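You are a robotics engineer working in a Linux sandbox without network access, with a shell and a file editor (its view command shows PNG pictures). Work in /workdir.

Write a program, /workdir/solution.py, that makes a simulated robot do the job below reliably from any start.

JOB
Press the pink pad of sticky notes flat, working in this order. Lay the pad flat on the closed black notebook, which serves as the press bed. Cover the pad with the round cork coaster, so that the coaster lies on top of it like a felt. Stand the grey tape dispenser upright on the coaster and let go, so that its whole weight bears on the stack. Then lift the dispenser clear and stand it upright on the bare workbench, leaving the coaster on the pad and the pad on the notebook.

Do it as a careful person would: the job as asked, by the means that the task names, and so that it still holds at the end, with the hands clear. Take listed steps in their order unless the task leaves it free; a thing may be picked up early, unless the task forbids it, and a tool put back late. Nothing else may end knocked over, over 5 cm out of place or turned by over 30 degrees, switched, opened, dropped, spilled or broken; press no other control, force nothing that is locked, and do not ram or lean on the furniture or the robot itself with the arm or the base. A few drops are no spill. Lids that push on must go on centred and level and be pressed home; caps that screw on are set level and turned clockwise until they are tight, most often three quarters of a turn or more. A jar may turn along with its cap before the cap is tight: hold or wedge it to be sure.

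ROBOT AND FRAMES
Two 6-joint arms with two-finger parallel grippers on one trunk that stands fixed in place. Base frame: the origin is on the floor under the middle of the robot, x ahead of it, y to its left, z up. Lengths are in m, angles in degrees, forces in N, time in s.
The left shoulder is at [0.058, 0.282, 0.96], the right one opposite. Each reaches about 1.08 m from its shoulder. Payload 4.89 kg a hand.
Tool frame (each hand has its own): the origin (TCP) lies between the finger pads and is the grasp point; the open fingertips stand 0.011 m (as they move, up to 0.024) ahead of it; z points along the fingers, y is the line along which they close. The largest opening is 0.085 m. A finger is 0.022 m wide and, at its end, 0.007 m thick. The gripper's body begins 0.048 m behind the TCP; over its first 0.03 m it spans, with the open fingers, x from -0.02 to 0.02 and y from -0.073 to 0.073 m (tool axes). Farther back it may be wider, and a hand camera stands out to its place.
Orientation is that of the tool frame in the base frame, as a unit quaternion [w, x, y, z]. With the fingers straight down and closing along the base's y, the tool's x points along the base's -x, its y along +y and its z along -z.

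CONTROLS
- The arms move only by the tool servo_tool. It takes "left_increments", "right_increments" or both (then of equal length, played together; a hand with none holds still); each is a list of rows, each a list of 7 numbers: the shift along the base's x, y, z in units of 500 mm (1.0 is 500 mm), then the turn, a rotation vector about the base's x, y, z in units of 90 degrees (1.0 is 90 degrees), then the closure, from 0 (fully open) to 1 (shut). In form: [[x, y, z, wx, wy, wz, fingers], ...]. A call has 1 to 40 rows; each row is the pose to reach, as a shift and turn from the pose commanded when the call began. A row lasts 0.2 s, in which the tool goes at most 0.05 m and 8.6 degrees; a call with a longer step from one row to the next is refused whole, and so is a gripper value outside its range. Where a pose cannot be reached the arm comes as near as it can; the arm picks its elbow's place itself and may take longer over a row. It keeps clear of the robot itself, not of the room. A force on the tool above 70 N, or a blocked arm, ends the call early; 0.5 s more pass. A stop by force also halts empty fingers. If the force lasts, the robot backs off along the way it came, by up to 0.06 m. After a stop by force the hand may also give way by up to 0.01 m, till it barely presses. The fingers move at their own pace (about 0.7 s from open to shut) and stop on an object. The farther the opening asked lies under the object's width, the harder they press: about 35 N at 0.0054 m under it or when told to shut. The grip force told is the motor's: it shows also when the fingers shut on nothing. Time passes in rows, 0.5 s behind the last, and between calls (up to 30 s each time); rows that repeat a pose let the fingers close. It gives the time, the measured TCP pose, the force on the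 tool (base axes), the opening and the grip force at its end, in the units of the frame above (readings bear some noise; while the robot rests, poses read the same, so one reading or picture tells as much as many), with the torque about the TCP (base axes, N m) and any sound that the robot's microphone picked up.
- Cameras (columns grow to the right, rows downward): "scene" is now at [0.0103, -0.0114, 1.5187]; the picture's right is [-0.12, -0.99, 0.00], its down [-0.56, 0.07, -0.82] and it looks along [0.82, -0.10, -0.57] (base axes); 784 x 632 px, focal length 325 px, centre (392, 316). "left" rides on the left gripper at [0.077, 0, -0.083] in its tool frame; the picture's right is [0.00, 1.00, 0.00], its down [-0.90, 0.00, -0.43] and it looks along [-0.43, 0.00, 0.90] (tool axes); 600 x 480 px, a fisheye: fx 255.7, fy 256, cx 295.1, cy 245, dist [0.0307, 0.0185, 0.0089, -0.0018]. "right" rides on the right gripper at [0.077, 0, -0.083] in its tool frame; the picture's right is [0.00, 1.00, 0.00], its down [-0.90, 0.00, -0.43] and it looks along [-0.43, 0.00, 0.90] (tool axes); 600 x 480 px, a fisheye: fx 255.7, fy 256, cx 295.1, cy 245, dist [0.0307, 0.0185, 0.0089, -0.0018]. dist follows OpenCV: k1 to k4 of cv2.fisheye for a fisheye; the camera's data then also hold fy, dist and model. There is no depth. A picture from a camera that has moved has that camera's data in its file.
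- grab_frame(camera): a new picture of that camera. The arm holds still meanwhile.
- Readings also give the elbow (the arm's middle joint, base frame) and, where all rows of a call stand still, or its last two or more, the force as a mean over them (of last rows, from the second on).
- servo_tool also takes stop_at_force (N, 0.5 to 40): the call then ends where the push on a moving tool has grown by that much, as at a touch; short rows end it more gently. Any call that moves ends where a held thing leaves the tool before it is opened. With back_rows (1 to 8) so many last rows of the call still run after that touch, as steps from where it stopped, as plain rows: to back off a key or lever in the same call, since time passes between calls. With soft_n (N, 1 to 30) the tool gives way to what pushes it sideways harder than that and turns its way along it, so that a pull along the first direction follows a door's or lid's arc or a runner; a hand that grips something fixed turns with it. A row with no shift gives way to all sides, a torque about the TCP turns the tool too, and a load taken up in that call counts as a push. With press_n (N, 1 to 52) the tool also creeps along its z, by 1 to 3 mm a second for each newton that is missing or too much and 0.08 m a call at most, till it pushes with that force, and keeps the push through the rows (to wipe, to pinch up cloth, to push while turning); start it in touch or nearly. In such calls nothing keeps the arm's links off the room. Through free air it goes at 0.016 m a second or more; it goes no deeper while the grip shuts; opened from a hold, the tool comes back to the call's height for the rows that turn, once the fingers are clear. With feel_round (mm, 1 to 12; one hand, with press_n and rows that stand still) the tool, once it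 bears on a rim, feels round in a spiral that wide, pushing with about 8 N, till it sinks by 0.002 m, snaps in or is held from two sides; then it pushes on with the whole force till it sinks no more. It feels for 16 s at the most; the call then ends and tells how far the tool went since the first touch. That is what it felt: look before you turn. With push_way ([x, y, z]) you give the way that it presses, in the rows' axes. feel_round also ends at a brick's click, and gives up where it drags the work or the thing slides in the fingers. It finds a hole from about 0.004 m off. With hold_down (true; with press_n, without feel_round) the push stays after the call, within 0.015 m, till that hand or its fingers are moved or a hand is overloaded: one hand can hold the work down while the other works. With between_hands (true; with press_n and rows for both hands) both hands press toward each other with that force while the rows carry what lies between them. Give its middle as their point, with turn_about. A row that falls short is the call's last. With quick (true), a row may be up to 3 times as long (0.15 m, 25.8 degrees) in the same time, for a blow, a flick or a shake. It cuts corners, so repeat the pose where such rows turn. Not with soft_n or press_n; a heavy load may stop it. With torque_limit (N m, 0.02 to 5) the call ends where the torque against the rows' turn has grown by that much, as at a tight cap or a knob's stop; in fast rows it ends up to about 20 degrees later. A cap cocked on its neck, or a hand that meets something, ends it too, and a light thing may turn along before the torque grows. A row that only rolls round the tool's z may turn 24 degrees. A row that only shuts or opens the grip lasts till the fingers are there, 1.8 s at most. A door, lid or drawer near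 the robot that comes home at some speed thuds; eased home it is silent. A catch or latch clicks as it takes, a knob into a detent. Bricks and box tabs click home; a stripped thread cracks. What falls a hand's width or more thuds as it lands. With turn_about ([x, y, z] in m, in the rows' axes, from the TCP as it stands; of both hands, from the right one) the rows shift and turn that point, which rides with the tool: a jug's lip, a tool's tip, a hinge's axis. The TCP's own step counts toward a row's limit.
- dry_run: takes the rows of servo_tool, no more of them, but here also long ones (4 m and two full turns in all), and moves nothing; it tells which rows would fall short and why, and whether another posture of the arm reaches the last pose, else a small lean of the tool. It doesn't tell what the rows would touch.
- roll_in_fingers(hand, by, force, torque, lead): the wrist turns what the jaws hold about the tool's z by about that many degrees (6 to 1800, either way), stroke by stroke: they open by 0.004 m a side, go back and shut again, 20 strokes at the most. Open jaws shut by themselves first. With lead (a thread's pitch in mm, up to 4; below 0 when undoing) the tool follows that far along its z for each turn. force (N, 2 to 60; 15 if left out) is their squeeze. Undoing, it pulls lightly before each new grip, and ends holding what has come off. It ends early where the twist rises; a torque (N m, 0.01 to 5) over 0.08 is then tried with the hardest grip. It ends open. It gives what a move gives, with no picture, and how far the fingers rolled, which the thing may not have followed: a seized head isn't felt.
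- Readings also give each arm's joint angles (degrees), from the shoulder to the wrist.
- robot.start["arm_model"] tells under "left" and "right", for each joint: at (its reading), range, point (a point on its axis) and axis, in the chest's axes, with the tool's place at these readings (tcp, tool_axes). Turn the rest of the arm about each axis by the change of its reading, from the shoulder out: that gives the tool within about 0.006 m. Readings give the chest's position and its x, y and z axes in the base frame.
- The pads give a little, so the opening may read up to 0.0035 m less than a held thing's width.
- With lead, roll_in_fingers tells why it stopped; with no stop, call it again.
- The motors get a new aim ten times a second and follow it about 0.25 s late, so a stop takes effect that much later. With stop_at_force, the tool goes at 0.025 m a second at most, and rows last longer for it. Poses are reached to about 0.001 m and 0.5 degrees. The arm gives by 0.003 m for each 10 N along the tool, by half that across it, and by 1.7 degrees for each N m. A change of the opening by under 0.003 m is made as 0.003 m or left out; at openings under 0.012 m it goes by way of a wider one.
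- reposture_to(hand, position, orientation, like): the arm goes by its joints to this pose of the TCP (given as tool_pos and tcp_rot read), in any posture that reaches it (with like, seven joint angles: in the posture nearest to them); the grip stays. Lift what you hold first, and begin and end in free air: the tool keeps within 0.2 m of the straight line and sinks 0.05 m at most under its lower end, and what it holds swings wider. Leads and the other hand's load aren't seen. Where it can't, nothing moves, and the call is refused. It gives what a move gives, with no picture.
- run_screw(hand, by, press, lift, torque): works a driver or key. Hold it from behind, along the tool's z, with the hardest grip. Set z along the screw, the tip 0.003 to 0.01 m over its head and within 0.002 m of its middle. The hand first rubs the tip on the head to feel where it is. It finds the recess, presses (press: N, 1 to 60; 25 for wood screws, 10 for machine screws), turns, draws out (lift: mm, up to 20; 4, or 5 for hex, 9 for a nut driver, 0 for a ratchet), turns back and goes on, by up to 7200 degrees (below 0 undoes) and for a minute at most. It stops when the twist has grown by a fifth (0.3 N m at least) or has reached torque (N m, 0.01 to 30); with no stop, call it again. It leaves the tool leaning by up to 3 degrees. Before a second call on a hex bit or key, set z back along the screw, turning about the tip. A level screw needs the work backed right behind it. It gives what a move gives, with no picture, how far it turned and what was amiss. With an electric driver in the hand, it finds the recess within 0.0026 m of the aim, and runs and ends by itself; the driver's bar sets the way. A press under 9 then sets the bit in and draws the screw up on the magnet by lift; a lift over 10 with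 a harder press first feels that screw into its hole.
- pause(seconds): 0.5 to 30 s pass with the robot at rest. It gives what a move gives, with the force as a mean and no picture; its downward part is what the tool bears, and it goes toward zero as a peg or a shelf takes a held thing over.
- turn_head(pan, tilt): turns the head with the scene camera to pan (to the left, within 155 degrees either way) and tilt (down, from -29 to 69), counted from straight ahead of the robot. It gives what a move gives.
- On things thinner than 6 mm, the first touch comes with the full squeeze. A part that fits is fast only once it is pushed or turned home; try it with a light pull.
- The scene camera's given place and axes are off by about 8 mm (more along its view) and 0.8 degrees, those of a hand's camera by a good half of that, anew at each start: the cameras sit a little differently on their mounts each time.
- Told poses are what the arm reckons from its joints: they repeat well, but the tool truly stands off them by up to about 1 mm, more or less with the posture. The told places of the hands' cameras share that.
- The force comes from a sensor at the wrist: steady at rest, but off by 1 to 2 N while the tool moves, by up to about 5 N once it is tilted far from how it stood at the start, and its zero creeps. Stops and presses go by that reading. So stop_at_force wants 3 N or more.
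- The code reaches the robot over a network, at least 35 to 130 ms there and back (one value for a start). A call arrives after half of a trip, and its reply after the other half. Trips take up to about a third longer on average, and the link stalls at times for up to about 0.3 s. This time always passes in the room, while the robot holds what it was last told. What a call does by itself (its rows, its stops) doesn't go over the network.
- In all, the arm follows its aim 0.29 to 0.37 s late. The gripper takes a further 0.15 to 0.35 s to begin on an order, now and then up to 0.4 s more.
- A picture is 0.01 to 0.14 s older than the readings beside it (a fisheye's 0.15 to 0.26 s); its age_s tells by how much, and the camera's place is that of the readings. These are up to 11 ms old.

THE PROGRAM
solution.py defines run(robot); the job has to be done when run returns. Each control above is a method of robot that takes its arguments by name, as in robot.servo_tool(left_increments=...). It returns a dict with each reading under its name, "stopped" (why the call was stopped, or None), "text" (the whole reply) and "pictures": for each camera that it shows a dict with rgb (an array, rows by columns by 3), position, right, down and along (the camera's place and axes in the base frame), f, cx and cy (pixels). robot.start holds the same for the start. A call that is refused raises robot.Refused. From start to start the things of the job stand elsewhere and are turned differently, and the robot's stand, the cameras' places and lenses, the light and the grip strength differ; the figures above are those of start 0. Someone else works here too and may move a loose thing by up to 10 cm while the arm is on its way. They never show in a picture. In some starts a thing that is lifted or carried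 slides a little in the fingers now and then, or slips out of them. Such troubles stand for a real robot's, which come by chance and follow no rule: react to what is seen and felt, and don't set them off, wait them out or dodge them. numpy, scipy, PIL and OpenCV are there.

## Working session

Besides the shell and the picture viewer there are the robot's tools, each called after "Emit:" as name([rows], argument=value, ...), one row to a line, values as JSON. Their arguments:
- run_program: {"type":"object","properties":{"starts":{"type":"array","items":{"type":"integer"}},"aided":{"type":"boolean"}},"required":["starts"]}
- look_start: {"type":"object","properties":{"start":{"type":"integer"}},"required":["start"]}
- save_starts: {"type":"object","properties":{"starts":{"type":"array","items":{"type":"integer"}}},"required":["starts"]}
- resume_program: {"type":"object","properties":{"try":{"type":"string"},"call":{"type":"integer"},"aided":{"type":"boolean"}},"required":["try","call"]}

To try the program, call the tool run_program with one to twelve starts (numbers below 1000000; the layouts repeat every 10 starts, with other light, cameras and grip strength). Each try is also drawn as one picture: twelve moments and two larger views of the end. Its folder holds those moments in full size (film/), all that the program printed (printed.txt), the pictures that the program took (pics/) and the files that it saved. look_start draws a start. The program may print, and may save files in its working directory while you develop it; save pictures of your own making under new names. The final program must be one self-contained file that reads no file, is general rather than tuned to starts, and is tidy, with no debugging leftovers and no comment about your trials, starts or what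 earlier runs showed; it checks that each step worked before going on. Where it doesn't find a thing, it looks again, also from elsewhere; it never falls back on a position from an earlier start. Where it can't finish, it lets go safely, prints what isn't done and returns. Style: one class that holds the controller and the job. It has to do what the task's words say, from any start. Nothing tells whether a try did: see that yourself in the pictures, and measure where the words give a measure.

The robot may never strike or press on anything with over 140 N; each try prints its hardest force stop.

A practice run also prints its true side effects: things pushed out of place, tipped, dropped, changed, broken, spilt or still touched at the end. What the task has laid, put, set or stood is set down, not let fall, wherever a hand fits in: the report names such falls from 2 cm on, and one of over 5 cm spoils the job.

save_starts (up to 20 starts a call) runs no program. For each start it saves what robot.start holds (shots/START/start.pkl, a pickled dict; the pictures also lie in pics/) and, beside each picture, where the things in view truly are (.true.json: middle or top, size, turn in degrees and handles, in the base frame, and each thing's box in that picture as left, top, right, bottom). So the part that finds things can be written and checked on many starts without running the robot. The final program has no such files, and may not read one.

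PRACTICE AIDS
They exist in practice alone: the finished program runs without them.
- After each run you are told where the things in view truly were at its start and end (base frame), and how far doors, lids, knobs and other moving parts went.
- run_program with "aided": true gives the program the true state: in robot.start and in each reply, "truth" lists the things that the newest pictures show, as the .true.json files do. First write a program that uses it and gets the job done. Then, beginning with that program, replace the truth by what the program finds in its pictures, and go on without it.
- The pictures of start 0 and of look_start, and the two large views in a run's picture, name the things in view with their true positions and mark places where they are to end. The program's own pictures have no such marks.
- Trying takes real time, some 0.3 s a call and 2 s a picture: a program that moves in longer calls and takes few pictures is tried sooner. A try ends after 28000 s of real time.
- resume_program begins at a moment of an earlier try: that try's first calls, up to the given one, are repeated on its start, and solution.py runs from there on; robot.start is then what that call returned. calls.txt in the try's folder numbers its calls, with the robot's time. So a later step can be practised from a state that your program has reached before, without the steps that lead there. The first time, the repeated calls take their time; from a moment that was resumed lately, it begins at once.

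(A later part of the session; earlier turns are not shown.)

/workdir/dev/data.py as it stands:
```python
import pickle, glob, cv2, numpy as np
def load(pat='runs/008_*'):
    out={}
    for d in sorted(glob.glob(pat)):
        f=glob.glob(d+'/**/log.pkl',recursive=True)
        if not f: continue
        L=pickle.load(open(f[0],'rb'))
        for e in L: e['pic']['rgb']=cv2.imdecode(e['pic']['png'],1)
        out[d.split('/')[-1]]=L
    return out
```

```bash
cd /workdir; python3 - <<'E'
import json,glob
for s in range(20):
    t=json.load(open(f'shots/{s}/pics/000_scene.true.json'))['things']
    d={x['name']:x for x in t}
    o=f'{s:2d} '
    for n in ['sticky notes','notebook','coaster','tape dispenser']:
        x=d.get(n)
        o+= f"{n[:4]} ({x['centre'][0]:.3f},{x['centre'][1]:.3f},{x['yaw']:.0f}) " if x else f'{n[:4]} -- '
    b=d.get('plywood workbench'); o+=str(b['top'])+str([k for k in d if k not in ['sticky notes','notebook','coaster','tape dispenser','plywood workbench']])
    print(o)
E
ls runs/008_start10 runs/008_start10/*| head -40; cat runs/008_start10/printed.txt | head -5
```

```text
 0 stic (0.831,-0.413,109) note (0.727,-0.048,11) coas (0.679,0.202,73) tape (0.800,0.433,-67) [0.97, -0.1, 0.76][]
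 1 stic (0.681,-0.277,-175) note (0.743,0.062,-105) coas (0.706,0.255,88) tape (0.710,0.463,-39) [0.97, -0.05, 0.76][]
 2 stic (0.713,-0.420,-108) note (0.739,-0.108,95) coas (0.747,0.094,-57) tape (0.748,0.329,-87) [0.97, -0.15, 0.76][]
 3 stic (0.753,-0.415,21) note (0.735,-0.201,-108) coas (0.801,0.299,-36) tape (0.660,0.327,-70) [0.97, -0.1, 0.76]['remote dim key', 'rechargeable battery', 'battery tray', 'remote colour key', 'light strip remote', 'remote power key', 'spare drive', 'teal memory stick']
 4 stic (0.767,-0.213,-76) note (0.758,-0.002,101) coas (0.765,0.216,-80) tape (0.786,0.467,78) [1.02, -0.1, 0.76]['remote dim key', 'teal memory stick', 'light strip remote', 'remote colour key', 'remote power key', 'orange memory stick', 'rechargeable battery', 'battery tray']
 5 stic (0.803,-0.496,-100) note (0.743,-0.146,50) coas (0.810,0.151,-12) tape (0.704,0.419,-2) [0.97, -0.15, 0.76]['microfibre cloth']
 6 stic (0.766,-0.462,-121) note (0.743,0.004,96) coas (0.777,0.157,88) tape (0.719,0.332,99) [1.02, -0.1, 0.76][]
 7 stic (0.677,-0.329,-88) note (0.739,-0.073,82) coas (0.698,0.109,-129) tape (0.827,0.157,96) [0.97, -0.1, 0.76]['rechargeable battery', 'spare drive', 'battery tray', 'remote dim key', 'microfibre cloth', 'games drive', 'mobile phone', 'remote colour key']
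 8 stic (0.837,-0.193,61) note (0.758,0.034,-84) coas (0.753,0.209,157) tape (0.731,0.458,61) [0.97, -0.05, 0.76][]
 9 stic (0.827,-0.256,-165) note (0.760,-0.090,180) coas (0.817,0.094,98) tape (0.745,0.272,-64) [0.97, -0.15, 0.76]['remote dim key', 'rechargeable battery', 'remote colour key', 'light strip remote', 'battery tray', 'teal memory stick']
10 stic (0.831,-0.413,109) note (0.727,-0.048,11) coas (0.679,0.202,73) tape (0.800,0.433,-67) [0.97, -0.1, 0.76]['light strip remote', 'teal memory stick', 'rechargeable battery', 'orange memory stick', 'battery tray']
11 stic (0.681,-0.277,-175) note (0.743,0.062,-105) coas (0.706,0.255,88) tape (0.710,0.463,-39) [0.97, -0.05, 0.76]['teal memory stick']
12 stic (0.713,-0.420,-108) note (0.739,-0.108,95) coas (0.747,0.094,-57) tape (0.748,0.329,-87) [0.97, -0.15, 0.76][]
13 stic (0.753,-0.415,21) note (0.735,-0.201,-108) coas (0.801,0.299,-36) tape (0.660,0.327,-70) [0.97, -0.1, 0.76]['rechargeable battery', 'remote dim key', 'battery tray', 'remote colour key', 'light strip remote', 'spare drive', 'remote power key', 'teal memory stick']
14 stic (0.767,-0.213,-76) note (0.758,-0.002,101) coas (0.765,0.216,-80) tape (0.786,0.467,78) [1.02, -0.1, 0.76][]
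15 stic (0.803,-0.496,-100) note (0.743,-0.146,50) coas (0.810,0.151,-12) tape (0.704,0.419,-2) [0.97, -0.15, 0.76]['remote dim key', 'light strip remote', 'remote colour key', 'rechargeable battery', 'teal memory stick', 'mobile phone', 'battery tray']
16 stic (0.766,-0.462,-121) note (0.743,0.004,96) coas (0.777,0.157,88) tape (0.719,0.332,99) [1.02, -0.1, 0.76]['remote dim key', 'light strip remote', 'remote colour key', 'rechargeable battery', 'battery tray', 'teal memory stick', 'orange memory stick']
17 stic (0.677,-0.329,-88) note (0.739,-0.073,82) coas (0.698,0.109,-129) tape (0.827,0.157,96) [0.97, -0.1, 0.76][]
18 stic (0.837,-0.193,61) note (0.758,0.034,-84) coas (0.753,0.209,157) tape (0.731,0.458,61) [0.97, -0.05, 0.76][]
19 stic (0.827,-0.256,-165) note (0.760,-0.090,180) coas (0.817,0.094,98) tape (0.745,0.272,-64) [0.97, -0.15, 0.76]['remote dim key', 'light strip remote', 'remote colour key', 'rechargeable battery', 'battery tray', 'teal memory stick', 'remote power key', 'orange memory stick']
runs/008_start10/calls.txt
runs/008_start10/film.png
runs/008_start10/log.pkl
runs/008_start10/printed.txt
runs/008_start10/solution.py

runs/008_start10:
calls.txt
film
film.png
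log.pkl
pics
printed.txt
solution.py

runs/008_start10/film:
00_0s.png
01_6s.png
02_6s.png
03_11s.png
04_17s.png
05_24s.png
06_24s.png
07_29s.png
08_35s.png
09_41s.png
10_41s.png
11_44s.png

runs/008_start10/pics:
000_left.json
000_left.png
000_right.json
000_right.png
000_scene.json
000_scene.png
002_left.json
002_left.png
003_right.json
003_right.png
2.7 left aim [0.8  0.38 0.98] at [0.8001, 0.3805, 0.9798] F [-0.3, -0.2, -0.4] T [0.04, -0.03, 0.01] w 0.0853 g 0.0 
2.7 right aim [ 0.8  -0.4   0.98] at [0.7998, -0.4, 0.9802] F [-0.4, 0.2, -0.1] T [-0.03, -0.08, 0.0] w 0.0853 g 0.1 
5.7 left aim [0.8  0.1  0.98] at [0.8, 0.0999, 0.9798] F [0.1, -0.1, -0.3] T [-0.01, 0.03, -0.02] w 0.0853 g 0.1 
9.1 left aim [0.6  0.45 0.98] at [0.5999, 0.4498, 0.9797] F [-0.2, 0.0, 0.0] T [0.0, 0.0, -0.02] w 0.0853 g 0.0 
9.1 right aim [ 0.8  -0.12  0.98] at [0.8001, -0.1195, 0.98] F [-0.1, -0.5, -0.1] T [0.07, -0.02, 0.0] w 0.0853 g 0.1 
```

View /workdir/start0/pics/000_scene.png

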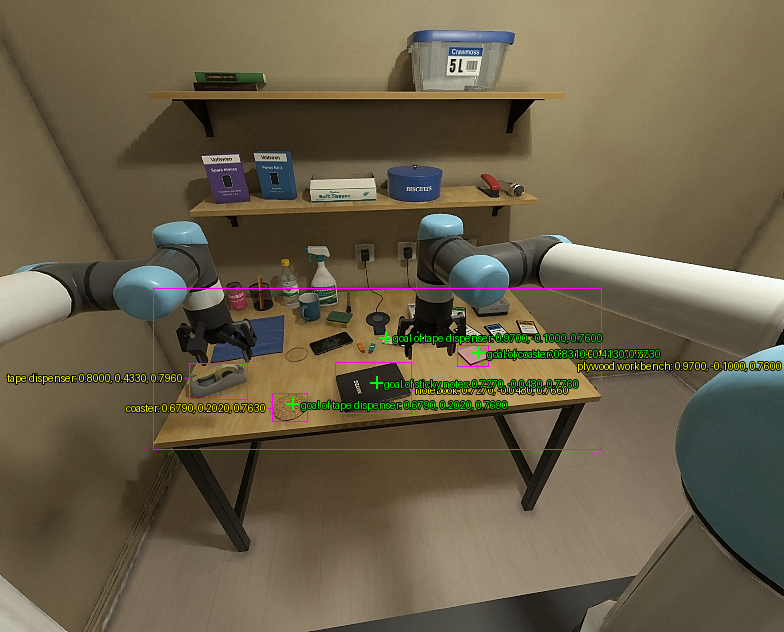

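```bash
cd /workdir; ls runs/008_start17/pics/*.png | tr '\n' ' '; python3 - <<'E'
import sys; sys.path.insert(0,'dev')
from data import *
D=load('runs/008_start17')
L=D['008_start17']
ims=[L[i]['pic']['rgb'][:,:,::-1] for i in (2,6,8,10,12,14)]
cv2.imwrite('dev/a.png',np.vstack([np.hstack(ims[:3]),np.hstack(ims[3:])]))
print({k:v for k,v in L[0]['pic'].items() if k not in('rgb','png')})
E
```

```text
runs/008_start17/pics/000_left.png runs/008_start17/pics/000_right.png runs/008_start17/pics/000_scene.png runs/008_start17/pics/002_left.png runs/008_start17/pics/003_right.png runs/008_start17/pics/006_left.png runs/008_start17/pics/008_right.png runs/008_start17/pics/011_right.png runs/008_start17/pics/013_right.png runs/008_start17/pics/016_right.png runs/008_start17/pics/018_right.png runs/008_start17/pics/021_right.png runs/008_start17/pics/025_left.png runs/008_start17/pics/027_left.png runs/008_start17/pics/030_left.png runs/008_start17/pics/032_left.png runs/008_start17/pics/035_left.png runs/008_start17/pics/037_left.png {'position': array([0.7225, 0.3808, 1.0629]), 'right': array([ 0.0034,  1.    , -0.0013]), 'down': array([ 0.9029, -0.0024,  0.4298]), 'along': array([ 0.4298, -0.0026, -0.9029]), 'f': 255.7, 'cx': 295.1, 'cy': 245.0, 'fy': 256.0, 'dist': array([ 0.0307,  0.0185,  0.0089, -0.0018]), 'model': 'fisheye', 'age_s': 0.238}
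```

View /workdir/dev/a.png

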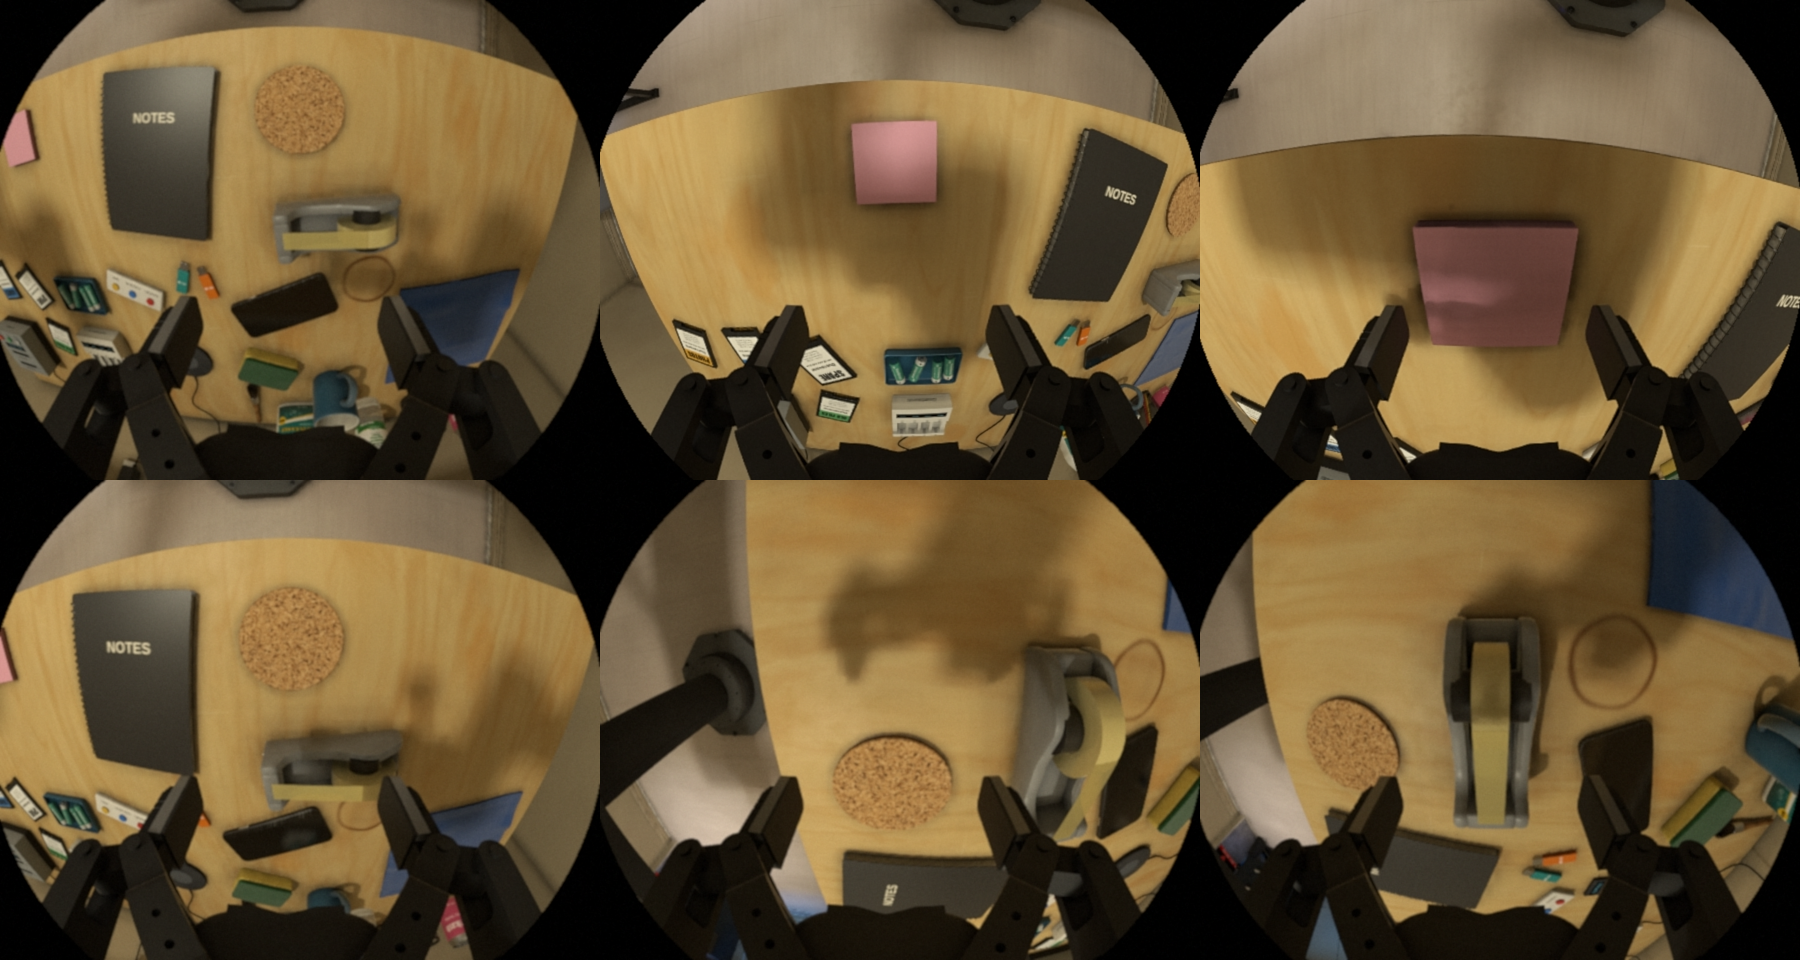

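```bash
cd /workdir; cat > dev/v0.py <<'E'
import numpy as np, cv2
def proj(p,P):
    R=np.array([p['right'],p['down'],p['along']]); c=(P-p['position'])@R.T
    r=np.hypot(c[...,0],c[...,1])+1e-9; t=np.arctan2(r,c[...,2]); k=p['dist']
    d=t*(1+t**2*(k[0]+t**2*(k[1]+t**2*(k[2]+t**2*k[3]))))/r
    return np.stack([p['cx']+p['f']*d*c[...,0],p['cy']+p['fy']*d*c[...,1]],-1)
E
python3 - <<'E'
import sys; sys.path.insert(0,'dev')
from data import *; from v0 import *
D=load()
np.set_printoptions(precision=2,suppress=True,linewidth=200)
for k,L in D.items():
    print(k)
    for idx,name,h in ((6,'sticky notes',.01),(8,'sticky notes',.01),(4,'notebook',.013),(10,'coaster',.006),(2,'coaster',.006),(0,'coaster',.006)):
        e=L[idx]; p=e['pic']; t=e['truth'][name]
        im=p['rgb'].astype(np.float32)+4
        lg=np.log(cv2.GaussianBlur(im,(0,0),1.0))
        a=lg[...,0]-lg[...,1]; b=lg[...,1]-lg[...,2]; l=lg[...,1]
        m=(b>0.4)&(a>0.1)&(a<0.5)&(l>3.5)
        H,ea,eb=np.histogram2d(a[m],b[m],bins=(40,60),range=((.1,.5),(.4,1.0)))
        i,j=np.unravel_index(cv2.GaussianBlur(H,(0,0),1.5).argmax(),H.shape); wa,wb=ea[i],eb[j]
        wl=np.percentile(l[m],70)
        g=np.log(im[...,1]); hp=np.abs(cv2.GaussianBlur(g,(0,0),0.8)-cv2.GaussianBlur(g,(0,0),2.5)); tx=cv2.medianBlur(np.clip(hp*1000,0,255).astype(np.uint8),9)
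        s=t['size'][0]*0.33; u,v=np.meshgrid(np.linspace(-s,s,30),np.linspace(-s,s,30))
        P=np.stack([t['centre'][0]+u,t['centre'][1]+v,0*u+0.76+h],-1); q=proj(p,P).reshape(-1,2).round().astype(int); q=q[(q[:,0]>=0)&(q[:,0]<600)&(q[:,1]>=0)&(q[:,1]<480)]
        if not len(q): continue
        f=lambda x:np.percentile(x[q[:,1],q[:,0]],[5,50,95])
        print(f'  {idx:2d}',name[:4],'wood %.2f %.2f %.2f'%(wa,wb,wl),'a',f(a-wa),'b',f(b-wb),'l',f(l-wl),'tx',f(tx),'woodtx',np.percentile(tx[m],[50,80]))
E
```

```text
008_start10
   6 stic wood 0.19 0.50 5.08 a [0.14 0.15 0.16] b [-0.48 -0.48 -0.47] l [-0.1  -0.06 -0.04] tx [2. 3. 5.] woodtx [ 6. 16.]
   8 stic wood 0.19 0.50 5.05 a [0.25 0.27 0.28] b [-0.36 -0.33 -0.31] l [-0.97 -0.88 -0.76] tx [ 6.  8. 11.] woodtx [6. 9.]
   4 note wood 0.19 0.50 5.06 a [-0.14 -0.1  -0.04] b [-0.36 -0.31 -0.18] l [-1.55 -1.12 -0.65] tx [  6.   12.  206.1] woodtx [ 7. 27.]
  10 coas wood 0.18 0.48 4.99 a [0.07 0.09 0.12] b [-0.03  0.01  0.06] l [-0.3  -0.16 -0.07] tx [23. 38. 55.] woodtx [ 7. 31.]
   2 coas wood 0.18 0.47 5.01 a [0.07 0.09 0.12] b [-0.02  0.02  0.06] l [-0.3  -0.18 -0.1 ] tx [22. 35. 48.] woodtx [ 7. 28.]
   0 coas wood 0.18 0.47 4.97 a [0.07 0.09 0.12] b [-0.02  0.02  0.06] l [-0.26 -0.14 -0.06] tx [22. 33. 52.] woodtx [ 7. 32.]
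008_start11
   6 stic wood 0.21 0.51 5.09 a [0.14 0.16 0.21] b [-0.49 -0.48 -0.45] l [-0.42 -0.12 -0.  ] tx [1. 2. 3.] woodtx [ 5. 14.]
   8 stic wood 0.21 0.51 5.06 a [0.23 0.25 0.26] b [-0.42 -0.36 -0.35] l [-0.96 -0.91 -0.76] tx [ 3.  5. 12.] woodtx [ 4. 10.]
   4 note wood 0.21 0.51 4.94 a [-0.14 -0.11 -0.06] b [-0.37 -0.33 -0.22] l [-1.45 -1.05 -0.57] tx [  3.   6. 206.] woodtx [ 6. 24.]
  10 coas wood 0.15 0.46 4.88 a [0.07 0.1  0.12] b [-0.02  0.02  0.05] l [-0.28 -0.16 -0.08] tx [17. 29. 42.] woodtx [ 7. 24.]
   2 coas wood 0.15 0.46 4.89 a [0.08 0.1  0.12] b [-0.01  0.02  0.04] l [-0.29 -0.2  -0.13] tx [16. 25. 35.] woodtx [ 7. 24.]
   0 coas wood 0.16 0.47 4.80 a [0.07 0.09 0.11] b [-0.02  0.01  0.04] l [-0.24 -0.14 -0.07] tx [15. 25. 36.] woodtx [ 7. 27.]
008_start12
   6 stic wood 0.20 0.48 5.19 a [0.13 0.17 0.22] b [-0.47 -0.44 -0.4 ] l [-0.49 -0.25 -0.03] tx [ 3.    5.   21.05] woodtx [ 7. 16.]
   8 stic wood 0.20 0.48 5.08 a [0.23 0.26 0.28] b [-0.38 -0.35 -0.31] l [-0.87 -0.76 -0.61] tx [ 7. 10. 18.] woodtx [ 7. 11.]
   4 note wood 0.21 0.49 5.12 a [-0.13 -0.09 -0.02] b [-0.35 -0.27 -0.15] l [-1.65 -1.34 -0.92] tx [10.  17.5 32. ] woodtx [ 8. 27.]
  10 coas wood 0.18 0.50 5.11 a [0.06 0.08 0.12] b [-0.03  0.02  0.07] l [-0.32 -0.17 -0.08] tx [27. 41. 59.] woodtx [ 9. 32.]
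   2 coas wood 0.18 0.51 5.09 a [0.06 0.08 0.12] b [-0.03  0.01  0.06] l [-0.27 -0.14 -0.06] tx [24. 38. 57.] woodtx [ 9. 32.]
   0 coas wood 0.18 0.50 5.10 a [0.06 0.08 0.1 ] b [-0.01  0.02  0.06] l [-0.2  -0.11 -0.05] tx [18.   25.   40.05] woodtx [ 9. 33.]
008_start13
   6 stic wood 0.20 0.50 5.00 a [0.13 0.14 0.16] b [-0.49 -0.48 -0.47] l [-0.18 -0.04  0.02] tx [1. 2. 2.] woodtx [ 5. 14.]
   8 stic wood 0.26 0.60 5.00 a [0.17 0.19 0.2 ] b [-0.53 -0.46 -0.43] l [-0.85 -0.79 -0.54] tx [2. 3. 6.] woodtx [3. 6.]
   4 note wood 0.20 0.51 5.07 a [-0.15 -0.11 -0.04] b [-0.38 -0.32 -0.17] l [-1.61 -1.15 -0.62] tx [  2.   5. 185.] woodtx [ 6. 17.]
  10 coas wood 0.22 0.50 4.81 a [0.07 0.1  0.13] b [-0.02  0.01  0.05] l [-0.35 -0.22 -0.14] tx [17. 30. 43.] woodtx [ 5. 25.]
   2 coas wood 0.21 0.48 4.95 a [0.1  0.12 0.15] b [0.01 0.03 0.1 ] l [-0.61 -0.35 -0.26] tx [14. 21. 32.] woodtx [ 6. 23.]
   0 coas wood 0.22 0.50 4.95 a [0.07 0.09 0.12] b [-0.02  0.01  0.04] l [-0.31 -0.21 -0.13] tx [16.95 25.   36.  ] woodtx [ 6. 28.]
008_start14
   6 stic wood 0.20 0.42 5.13 a [0.12 0.14 0.16] b [-0.48 -0.47 -0.45] l [-0.18 -0.04  0.03] tx [3. 4. 7.] woodtx [ 7. 14.]
   8 stic wood 0.27 0.52 5.07 a [0.17 0.19 0.21] b [-0.48 -0.46 -0.43] l [-0.75 -0.71 -0.64] tx [ 6.  9. 12.] woodtx [ 7. 11.]
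   4 note wood 0.20 0.42 5.14 a [-0.13 -0.1  -0.04] b [-0.35 -0.3  -0.2 ] l [-1.48 -1.15 -0.38] tx [  9.  14. 111.] woodtx [ 7. 20.]
  10 coas wood 0.20 0.48 5.06 a [0.07 0.09 0.12] b [-0.02  0.03  0.07] l [-0.29 -0.15 -0.06] tx [22. 37. 52.] woodtx [ 7. 29.]
   2 coas wood 0.20 0.48 5.14 a [0.07 0.09 0.12] b [-0.02  0.02  0.06] l [-0.31 -0.2  -0.12] tx [20. 32. 45.] woodtx [ 8. 28.]
   0 coas wood 0.20 0.48 5.03 a [0.07 0.09 0.12] b [-0.01  0.02  0.06] l [-0.23 -0.13 -0.06] tx [20. 31. 44.] woodtx [ 7. 34.]
008_start15
   6 stic wood 0.20 0.47 5.17 a [0.14 0.15 0.16] b [-0.47 -0.47 -0.45] l [-0.21 -0.07 -0.03] tx [1. 2. 3.] woodtx [ 5. 12.]
   8 stic wood 0.19 0.47 5.11 a [-0.01  0.1   0.24] b [-0.47 -0.1   0.07] l [-2.3  -1.42 -0.03] tx [  3.  51. 255.] woodtx [4. 6.]
   4 note wood 0.20 0.48 5.09 a [-0.13 -0.1  -0.04] b [-0.35 -0.29 -0.18] l [-1.63 -1.32 -0.47] tx [  4.   8. 172.] woodtx [ 6. 17.]
  10 coas wood 0.24 0.51 4.97 a [0.06 0.09 0.12] b [-0.03  0.01  0.05] l [-0.34 -0.21 -0.12] tx [18. 34. 49.] woodtx [ 8. 26.]
   2 coas wood 0.23 0.50 5.06 a [0.08 0.1  0.13] b [-0.02  0.01  0.05] l [-0.35 -0.25 -0.17] tx [21. 30. 42.] woodtx [ 8. 28.]
   0 coas wood 0.23 0.50 4.96 a [0.07 0.1  0.13] b [-0.01  0.02  0.06] l [-0.27 -0.2  -0.13] tx [12. 24. 34.] woodtx [ 9. 30.]
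008_start16
   6 stic wood 0.18 0.44 5.09 a [0.13 0.15 0.19] b [-0.47 -0.46 -0.43] l [-0.36 -0.12 -0.03] tx [1. 2. 4.] woodtx [ 5. 10.]
   8 stic wood 0.18 0.44 5.17 a [0.25 0.26 0.27] b [-0.35 -0.33 -0.32] l [-0.9  -0.84 -0.78] tx [3. 5. 7.] woodtx [4. 7.]
   4 note wood 0.18 0.44 5.17 a [-0.13 -0.1  -0.05] b [-0.34 -0.3  -0.21] l [-1.49 -1.16 -0.44] tx [  4.    7.  167.1] woodtx [ 7. 27.]
  10 coas wood 0.20 0.46 5.17 a [0.06 0.09 0.12] b [-0.02  0.02  0.06] l [-0.27 -0.14 -0.05] tx [19. 31. 45.] woodtx [ 6. 26.]
   2 coas wood 0.20 0.46 5.13 a [0.07 0.09 0.11] b [-0.01  0.02  0.05] l [-0.28 -0.17 -0.1 ] tx [17. 28. 40.] woodtx [ 7. 24.]
   0 coas wood 0.20 0.47 5.13 a [0.07 0.09 0.11] b [-0.02  0.01  0.04] l [-0.19 -0.1  -0.05] tx [16. 23. 48.] woodtx [ 6. 32.]
008_start17
   6 stic wood 0.19 0.52 5.01 a [0.14 0.16 0.21] b [-0.49 -0.48 -0.45] l [-0.4  -0.14  0.01] tx [1. 2. 3.] woodtx [ 6. 22.]
   8 stic wood 0.19 0.52 5.05 a [0.21 0.24 0.26] b [-0.47 -0.39 -0.35] l [-0.93 -0.85 -0.53] tx [ 3.  5. 14.] woodtx [ 4. 10.]
   4 note wood 0.20 0.53 4.92 a [-0.14 -0.12 -0.05] b [-0.36 -0.32 -0.19] l [-1.54 -1.17 -0.28] tx [  4.    7.  160.2] woodtx [ 7. 30.]
  10 coas wood 0.21 0.54 4.97 a [0.07 0.09 0.12] b [-0.02  0.01  0.05] l [-0.26 -0.14 -0.06] tx [16. 27. 41.] woodtx [ 7. 26.]
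   2 coas wood 0.21 0.54 4.90 a [0.07 0.09 0.11] b [-0.02  0.02  0.05] l [-0.21 -0.11 -0.04] tx [16. 26. 38.] woodtx [ 8. 31.]
   0 coas wood 0.22 0.55 4.92 a [0.07 0.08 0.1 ] b [-0.02  0.01  0.03] l [-0.19 -0.11 -0.06] tx [13. 19. 43.] woodtx [ 6. 26.]
008_start18
   6 stic wood 0.22 0.48 5.03 a [0.13 0.13 0.14] b [-0.5  -0.49 -0.49] l [-0.04 -0.02  0.01] tx [2.   3.   7.05] woodtx [ 7. 20.]
   8 stic wood 0.20 0.46 5.00 a [0.25 0.26 0.28] b [-0.37 -0.35 -0.32] l [-0.92 -0.88 -0.82] tx [ 6.  8. 12.] woodtx [5. 9.]
   4 note wood 0.21 0.48 4.98 a [-0.14 -0.11 -0.06] b [-0.38 -0.34 -0.24] l [-1.44 -1.06 -0.55] tx [  5.   10.  139.1] woodtx [ 7. 24.]
  10 coas wood 0.20 0.48 4.87 a [0.07 0.1  0.13] b [-0.03  0.01  0.07] l [-0.34 -0.19 -0.09] tx [28. 43. 61.] woodtx [ 7. 30.]
   2 coas wood 0.19 0.47 4.87 a [0.09 0.11 0.14] b [-0.02  0.02  0.07] l [-0.36 -0.24 -0.16] tx [25. 39. 52.] woodtx [ 8. 30.]
   0 coas wood 0.21 0.49 4.82 a [0.06 0.08 0.11] b [-0.03  0.01  0.05] l [-0.27 -0.15 -0.07] tx [23. 37. 51.] woodtx [ 7. 32.]
008_start19
   6 stic wood 0.22 0.49 4.97 a [0.14 0.15 0.2 ] b [-0.5  -0.49 -0.46] l [-0.37 -0.13 -0.  ] tx [1. 2. 3.] woodtx [ 6. 26.]
   8 stic wood 0.22 0.48 4.93 a [0.25 0.26 0.27] b [-0.37 -0.36 -0.35] l [-0.85 -0.81 -0.74] tx [2. 4. 5.] woodtx [ 3. 10.]
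   4 note wood 0.21 0.47 5.03 a [-0.12 -0.08 -0.04] b [-0.34 -0.28 -0.17] l [-1.56 -1.23 -0.85] tx [  3.     6.   150.05] woodtx [ 6. 23.]
  10 coas wood 0.22 0.48 4.99 a [0.07 0.09 0.13] b [-0.02  0.02  0.06] l [-0.3  -0.16 -0.07] tx [20. 33. 46.] woodtx [ 7. 33.]
   2 coas wood 0.22 0.48 4.98 a [0.07 0.1  0.12] b [-0.01  0.02  0.06] l [-0.3  -0.19 -0.12] tx [18. 29. 40.] woodtx [ 7. 28.]
   0 coas wood 0.22 0.49 4.92 a [0.08 0.1  0.12] b [-0.01  0.02  0.04] l [-0.23 -0.16 -0.11] tx [14. 21. 34.] woodtx [ 6. 31.]
008_start7
   6 stic wood 0.21 0.49 5.12 a [0.13 0.16 0.21] b [-0.48 -0.47 -0.43] l [-0.43 -0.16  0.02] tx [3. 4. 7.] woodtx [ 7. 20.]
   8 stic wood 0.20 0.48 5.12 a [0.22 0.25 0.27] b [-0.44 -0.36 -0.33] l [-0.91 -0.83 -0.53] tx [ 6.  9. 14.] woodtx [ 7. 13.]
   4 note wood 0.21 0.50 4.97 a [-0.14 -0.1  -0.03] b [-0.37 -0.31 -0.18] l [-1.58 -1.16 -0.44] tx [  9.    16.   149.15] woodtx [ 9. 28.]
  10 coas wood 0.22 0.56 4.96 a [0.07 0.09 0.12] b [-0.03  0.01  0.06] l [-0.27 -0.14 -0.05] tx [21. 32. 48.] woodtx [ 7. 29.]
   2 coas wood 0.22 0.55 5.07 a [0.06 0.09 0.11] b [-0.02  0.02  0.05] l [-0.23 -0.11 -0.03] tx [19. 31. 43.] woodtx [ 8. 35.]
   0 coas wood 0.22 0.56 4.94 a [0.07 0.09 0.11] b [-0.01  0.01  0.04] l [-0.18 -0.1  -0.04] tx [15. 22. 34.] woodtx [ 6. 28.]
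008_start9
   6 stic wood 0.25 0.52 4.98 a [0.13 0.15 0.19] b [-0.51 -0.5  -0.47] l [-0.37 -0.13  0.  ] tx [2. 2. 4.] woodtx [ 7. 30.]
   8 stic wood 0.24 0.50 5.02 a [0.24 0.25 0.26] b [-0.37 -0.36 -0.35] l [-0.86 -0.82 -0.74] tx [3. 5. 7.] woodtx [ 4. 12.]
   4 note wood 0.23 0.49 5.12 a [-0.12 -0.08 -0.03] b [-0.34 -0.28 -0.17] l [-1.57 -1.24 -0.85] tx [  4.   7. 162.] woodtx [ 6. 25.]
  10 coas wood 0.23 0.49 4.95 a [0.07 0.1  0.13] b [-0.02  0.02  0.06] l [-0.33 -0.19 -0.1 ] tx [23. 36. 53.] woodtx [ 7. 35.]
   2 coas wood 0.23 0.49 4.91 a [0.08 0.1  0.13] b [-0.01  0.02  0.07] l [-0.33 -0.22 -0.14] tx [20. 31. 45.] woodtx [ 7. 28.]
   0 coas wood 0.23 0.49 5.02 a [0.08 0.1  0.12] b [-0.01  0.02  0.04] l [-0.23 -0.15 -0.1 ] tx [15. 22. 37.] woodtx [ 7. 32.]
```

```bash
cd /workdir; python3 - <<'E'
import sys; sys.path.insert(0,'dev')
from data import *; from v0 import *
D=load('runs/008_start1[357]')
rows=[]
for k,idx in (('008_start13',0),('008_start15',9),('008_start17',12)):
        e=D[k][idx]; p=e['pic']
        im=p['rgb'].astype(np.float32)+4
        lg=np.log(cv2.GaussianBlur(im,(0,0),1.0))
        a=lg[...,0]-lg[...,1]; b=lg[...,1]-lg[...,2]; l=lg[...,1]
        m=(b>0.3)&(a>0.05)&(a<0.5)&(l>4.3)
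        wa,wb=np.median(a[m]),np.median(b[m])
        red=(a-wa)-0.55*(b-wb); pale=wb-b
        g=lambda x,lo,hi: cv2.cvtColor(np.clip((x-lo)/(hi-lo)*255,0,255).astype(np.uint8),cv2.COLOR_GRAY2BGR)
        rows.append(np.hstack([p['rgb'][:,:,::-1],g(red,-.1,.15),g(pale,-.2,.5)]))
cv2.imwrite('dev/a.png',np.vstack(rows))
E
```

```text
(no output)
```

View /workdir/dev/a.png

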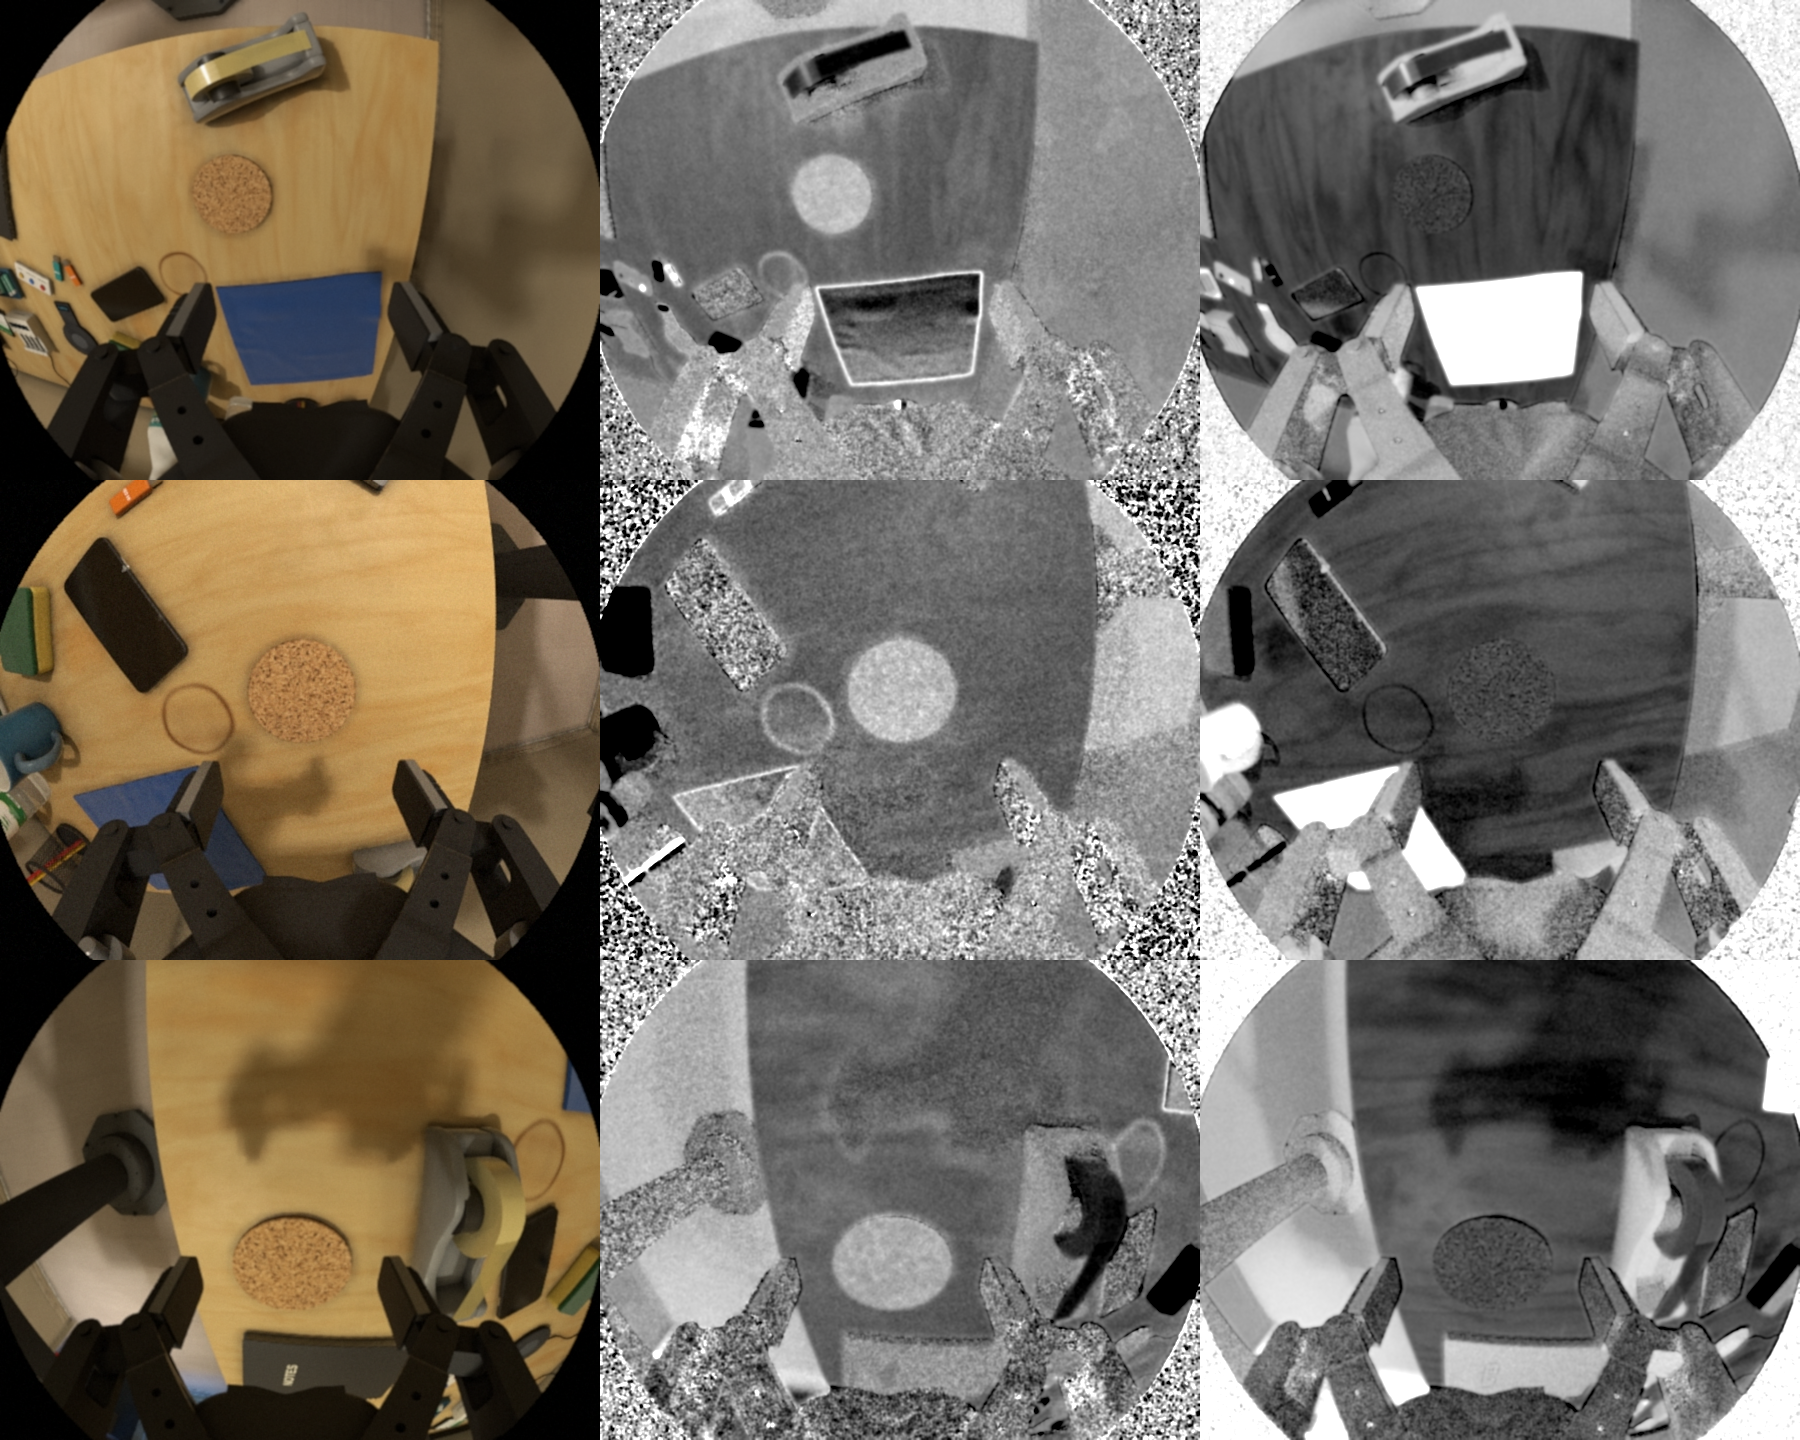

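```bash
cd /workdir; cat > dev/vis.py <<'E'
import itertools
import cv2
import numpy as np
from scipy.optimize import least_squares
from scipy.spatial.transform import Rotation as Rot

HANDS = ('left', 'right')
SIZE = {'pad': (0.076, 0.076, 0.010), 'notebook': (0.155, 0.210, 0.013),
        'coaster': (0.100, 0.100, 0.006), 'dispenser': (0.150, 0.058, 0.072)}
# length, width, lower and upper height of the part that is recognised by its colour
MARK = {'pad': (0.076, 0.076, 0.0, 0.010), 'notebook': (0.155, 0.210, 0.0, 0.013),
        'coaster': (0.100, 0.100, 0.0, 0.006), 'dispenser': (0.130, 0.019, 0.062, 0.062)}

def ramp(x, lo, hi): return np.clip((x - lo) / (hi - lo), 0, 1)
def turn(a):
    c, s = np.cos(np.radians(a)), np.sin(np.radians(a))
    return np.array([[c, -s], [s, c]])
def at_height(xy, z):
    xy = np.asarray(xy, float)
    return np.concatenate([xy, np.broadcast_to(z, xy.shape[:-1])[..., None]], -1)
def tip(w): return 0.011 + np.sqrt(0.05715**2 - (0.0376 - (0.085 - w) / 2)**2) - 0.043

class V:
    def __init__(self):
        self.mount = {h: np.zeros(6) for h in HANDS}
        self.wood = {}

    def make_view(self, hand, picture, hands):
        view = dict(picture, hand=hand, axes=np.array([picture[k] for k in ('right', 'down', 'along')]))
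        log = np.log(cv2.GaussianBlur(picture['rgb'].astype(np.float32) + 4, (0, 0), 0.9))
        rows, cols = np.indices(log.shape[:2])
        valid = (np.hypot(cols - view['cx'], rows - view['cy']) < 0.48 * log.shape[1]).astype(np.uint8)
        for pos, rot, width in hands:
            gap, end = width / 2, tip(width)
            boxes = [((-0.04, 0.04), (-0.045, 0.045), (-0.08, -0.05))]
            for s in (-1, 1):
                boxes += [((-0.014, 0.014), (s * (gap - 0.004), s * (gap + 0.014)), (end - 0.04, end + 0.004)),
                          ((-0.022, 0.022), (s * (gap - 0.004), s * (gap + 0.034)), (-0.05, end - 0.032)),
                          ((-0.022, 0.022), (s * 0.01, s * 0.075), (-0.08, -0.04))]
            for box in boxes:
                corners = pos + rot.apply(list(itertools.product(*box)))
                if ((corners - view['position']) @ view['axes'][2]).min() > 0:
                    cv2.fillConvexPoly(valid, cv2.convexHull(self.project(view, corners).astype(np.int32)), 0)
        a, b, light = log[..., 0] - log[..., 1], log[..., 1] - log[..., 2], log[..., 1]
        warm = (valid > 0) & (b > 0.33) & (b < 0.8) & (a > 0.08) & (a < 0.4)
        warm &= light > np.percentile(light[warm], 50)
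        a, b, light = a - np.median(a[warm]), b - np.median(b[warm]), light - np.median(light[warm])
        red, pale, lit = a - 0.55 * b, -b, ramp(light, -2.0, -1.6)
        tan = 1 - ramp(pale, 0.12, 0.22)
        view['valid'] = valid.astype(np.float32)
        view['pad'] = ramp(red, 0.12, 0.32) * ramp(pale, 0.0, 0.1) * ramp(a, -0.05, 0.05) * lit
        view['coaster'] = ramp(red, 0.02, 0.07) * (1 - ramp(red, 0.18, 0.26)) * tan * lit
        view['dispenser'] = ramp(-red, 0.01, 0.05) * (1 - ramp(-red, 0.16, 0.22)) * tan * lit
        view['notebook'] = np.maximum(ramp(pale, 0.08, 0.2) * ramp(-light, 0.2, 0.5), 1 - lit) * (1 - ramp(abs(red), 0.15, 0.25) * lit)
        view['bare'] = (1 - ramp(abs(red), 0.05, 0.08)) * (1 - ramp(pale, 0.1, 0.16)) * ramp(light, -1.6, -1.3)
        view['red']=red; view['pale']=pale; view['light']=light
        return view

    def camera(self, view, mount=None):
        mount = self.mount[view['hand']] if mount is None else mount
        return view['position'] + mount[:3] @ view['axes'], Rot.from_rotvec(mount[3:]).as_matrix() @ view['axes']

    def project(self, view, points):
        origin, axes = self.camera(view)
        c = (points - origin) @ axes.T
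        r = np.hypot(c[..., 0], c[..., 1]) + 1e-9
        angle = np.arctan2(r, c[..., 2])
        scale = angle * np.polyval([*view['dist'][::-1], 1], angle**2) / r
        return c[..., :2] * scale[..., None] * (view['f'], view['fy']) + (view['cx'], view['cy'])

    def sample(self, view, layers, points):
        pixels = self.project(view, points).astype(np.float32)
        return [cv2.remap(view[k], pixels, None, cv2.INTER_LINEAR) for k in layers]

    def match(self, view, name, base, near=None, radius=0.4):
        """Best rough (x, y, yaw) of a thing standing at height base, and its score."""
        length, width, _, top = MARK[name]
        cell, rim = 0.004, 0.014
        centre = view['position'][:2] if near is None else np.asarray(near)[:2]
        half = int((np.hypot(length, width) / 2 + rim) / cell) + 1
        steps = np.arange(-half - int(radius / cell), half + int(radius / cell) + 1) * cell
        grid = np.stack(np.meshgrid(steps, steps, indexing='ij'), -1)
        colour, valid = self.sample(view, (name, 'valid'), at_height(centre + grid, base + top))
        if name == 'notebook':
            pink, cork = self.sample(view, ('pad', 'coaster'), at_height(centre + grid, base + top))
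            valid = valid * (np.maximum(pink, cork) < 0.5)
        mid = len(steps) // 2
        patch = grid[mid - half:mid + half + 1, mid - half:mid + half + 1]
        best = (-1.0, None)
        for yaw in range(0, {'coaster': 1, 'pad': 90}.get(name, 180), 6):
            beyond = self.beyond(name, patch @ turn(yaw), length, width)
            means = []
            for region in (beyond < -0.002, (beyond > 0.004) & (beyond < rim)):
                kernel = (region / region.sum()).astype(np.float32)
                seen = cv2.matchTemplate(valid, kernel, cv2.TM_CCORR)
                means.append((cv2.matchTemplate(colour * valid, kernel, cv2.TM_CCORR) / np.maximum(seen, 0.6), seen))
            score = (means[0][0] - means[1][0]) * ramp(means[1][1], 0.2, 0.5)
            i, j = np.unravel_index(score.argmax(), score.shape)
            if score[i, j] > best[0]:
                best = (float(score[i, j]), np.array([*(centre + grid[i + half, j + half]), yaw]))
        return best

    @staticmethod
    def beyond(name, local, length, width):
        if name == 'coaster':
            return np.linalg.norm(local, axis=-1) - length / 2
        q = abs(local) - (length / 2, width / 2)
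        return np.linalg.norm(np.maximum(q, 0), axis=-1) + np.minimum(q.max(-1), 0)

    @staticmethod
    def outline(name):
        length, width = MARK[name][:2]
        if name == 'coaster':
            normals = np.array([turn(a)[:, 0] for a in range(0, 360, 5)])
            return normals * length / 2, normals
        points, normals = [], []
        for side in range(4):
            out, along = turn(90 * side).T
            depth, span = (length, width) if side % 2 == 0 else (width, length)
            for t in np.linspace(-0.4, 0.4, 18):
                points.append(out * depth / 2 + along * span * t)
                normals.append(out)
        return np.array(points), np.array(normals)

    def edges(self, view, name, base, pose, span):
        points, normals = self.outline(name)
        origin, axes = self.camera(view)
        xy, out = pose[:2] + points @ turn(pose[2]).T, normals @ turn(pose[2]).T
        facing = ((origin[:2] - xy) * out).sum(1) > 0
        z = base + np.where(facing, MARK[name][2], MARK[name][3])
        steps = np.linspace(-span, span, 61)
        probes = at_height(xy[:, None] + out[:, None] * steps[:, None], z[:, None])
        colour, valid = self.sample(view, (name, 'valid'), probes)
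        k = np.cumsum(colour - 0.5, 1).argmax(1)
        inside = np.arange(len(steps)) <= k[:, None]
        agree = np.where(inside, colour, 1 - colour).mean(1)
        good = (valid.min(1) > 0.99) & (k > 5) & (k < 54) & (agree > 0.7)
        hits = probes[np.arange(len(k)), k][good]
        return dict(view=view, rays=(hits - origin) @ axes.T, z=z[good], points=points[good], normals=normals[good])

    def misfit(self, edge, pose, mount=None):
        origin, axes = self.camera(edge['view'], mount)
        rays = edge['rays'] @ axes
        xy = origin[:2] + rays[:, :2] * ((edge['z'] - origin[2]) / rays[:, 2])[:, None]
        return (((xy - pose[:2]) @ turn(pose[2]) - edge['points']) * edge['normals']).sum(1)

    def locate(self, view, name, base, near=None, radius=0.4):
        score, pose = self.match(view, name, base, near, radius)
        for span in (0.012, 0.007):
            edge = self.edges(view, name, base, pose, span)
            start = pose
            pose = least_squares(lambda p: np.r_[self.misfit(edge, p) / 0.001, (p - start) / (0.01, 0.01, 10)],
                                 start, loss='soft_l1', x_scale=(0.001, 0.001, 1)).x
        edge = self.edges(view, name, base, pose, 0.007)
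        r = self.misfit(edge, pose)
        return dict(score=score, pose=pose, edge=edge, n=int((abs(r) < 0.004).sum()), bias=float(np.median(r)) if len(r) else 0)

    def calibrate(self, hand, sightings):
        first = sightings[0]['pose']
        def errors(p):
            e = []
            for s in sightings:
                pose = p[6:9].copy(); pose[2] += 90 * np.round((s['pose'][2] - first[2]) / 90)
                e.append(self.misfit(s['edge'], pose, p[:6]) - p[9])
            return np.r_[np.concatenate(e) / 0.001, p[:3] / 0.003, p[3:6] / 0.006, (p[8] - first[2]) / 10, p[9] / 0.0003]
        fit = least_squares(errors, np.r_[self.mount[hand], first, 0], loss='soft_l1', x_scale=[0.001] * 8 + [1, 0.001])
        self.mount[hand] = fit.x[:6]
        return fit.x, np.median(abs(fit.fun))
E
cat > dev/t1.py <<'E'
import sys,time; sys.path.insert(0,'dev')
from data import *; from vis import *
TN={'pad':'sticky notes','notebook':'notebook','coaster':'coaster','dispenser':'tape dispenser'}
def mk(v,e):
    w,x,y,z=e['quat']
    return v.make_view(e['hand'],e['pic'],[(e['pos'],Rot.from_quat([x,y,z,w]),min(e['width'],.085))])
def err(n,pose,t):
    m={'pad':90,'coaster':1e-9}.get(n,180)
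    return (pose[0]-t['centre'][0])*1e3,(pose[1]-t['centre'][1])*1e3,(pose[2]-t['yaw']+m/2)%m-m/2
E
python3 - <<'E'
exec(open('dev/t1.py').read())
D=load('runs/008_start1[37]')
v=V(); ims=[]
for k,idx in (('008_start13',0),('008_start17',2),('008_start17',14)):
    w=mk(v,D[k][idx]); rgb=w['rgb'][:,:,::-1].copy(); rgb[w['valid']<.5]=rgb[w['valid']<.5]//2+np.array([0,0,90],np.uint8)
    c=np.zeros(rgb.shape,np.float32)
    for n,col in (('pad',(255,0,255)),('coaster',(0,128,255)),('dispenser',(0,255,0)),('notebook',(255,100,0)),('bare',(70,70,70))): c+=w[n][...,None]*np.array(col,np.float32)
    ims.append(np.vstack([rgb,np.clip(c,0,255).astype(np.uint8)]))
cv2.imwrite('dev/a.png',np.hstack(ims))
E
```

```text
(no output)
```

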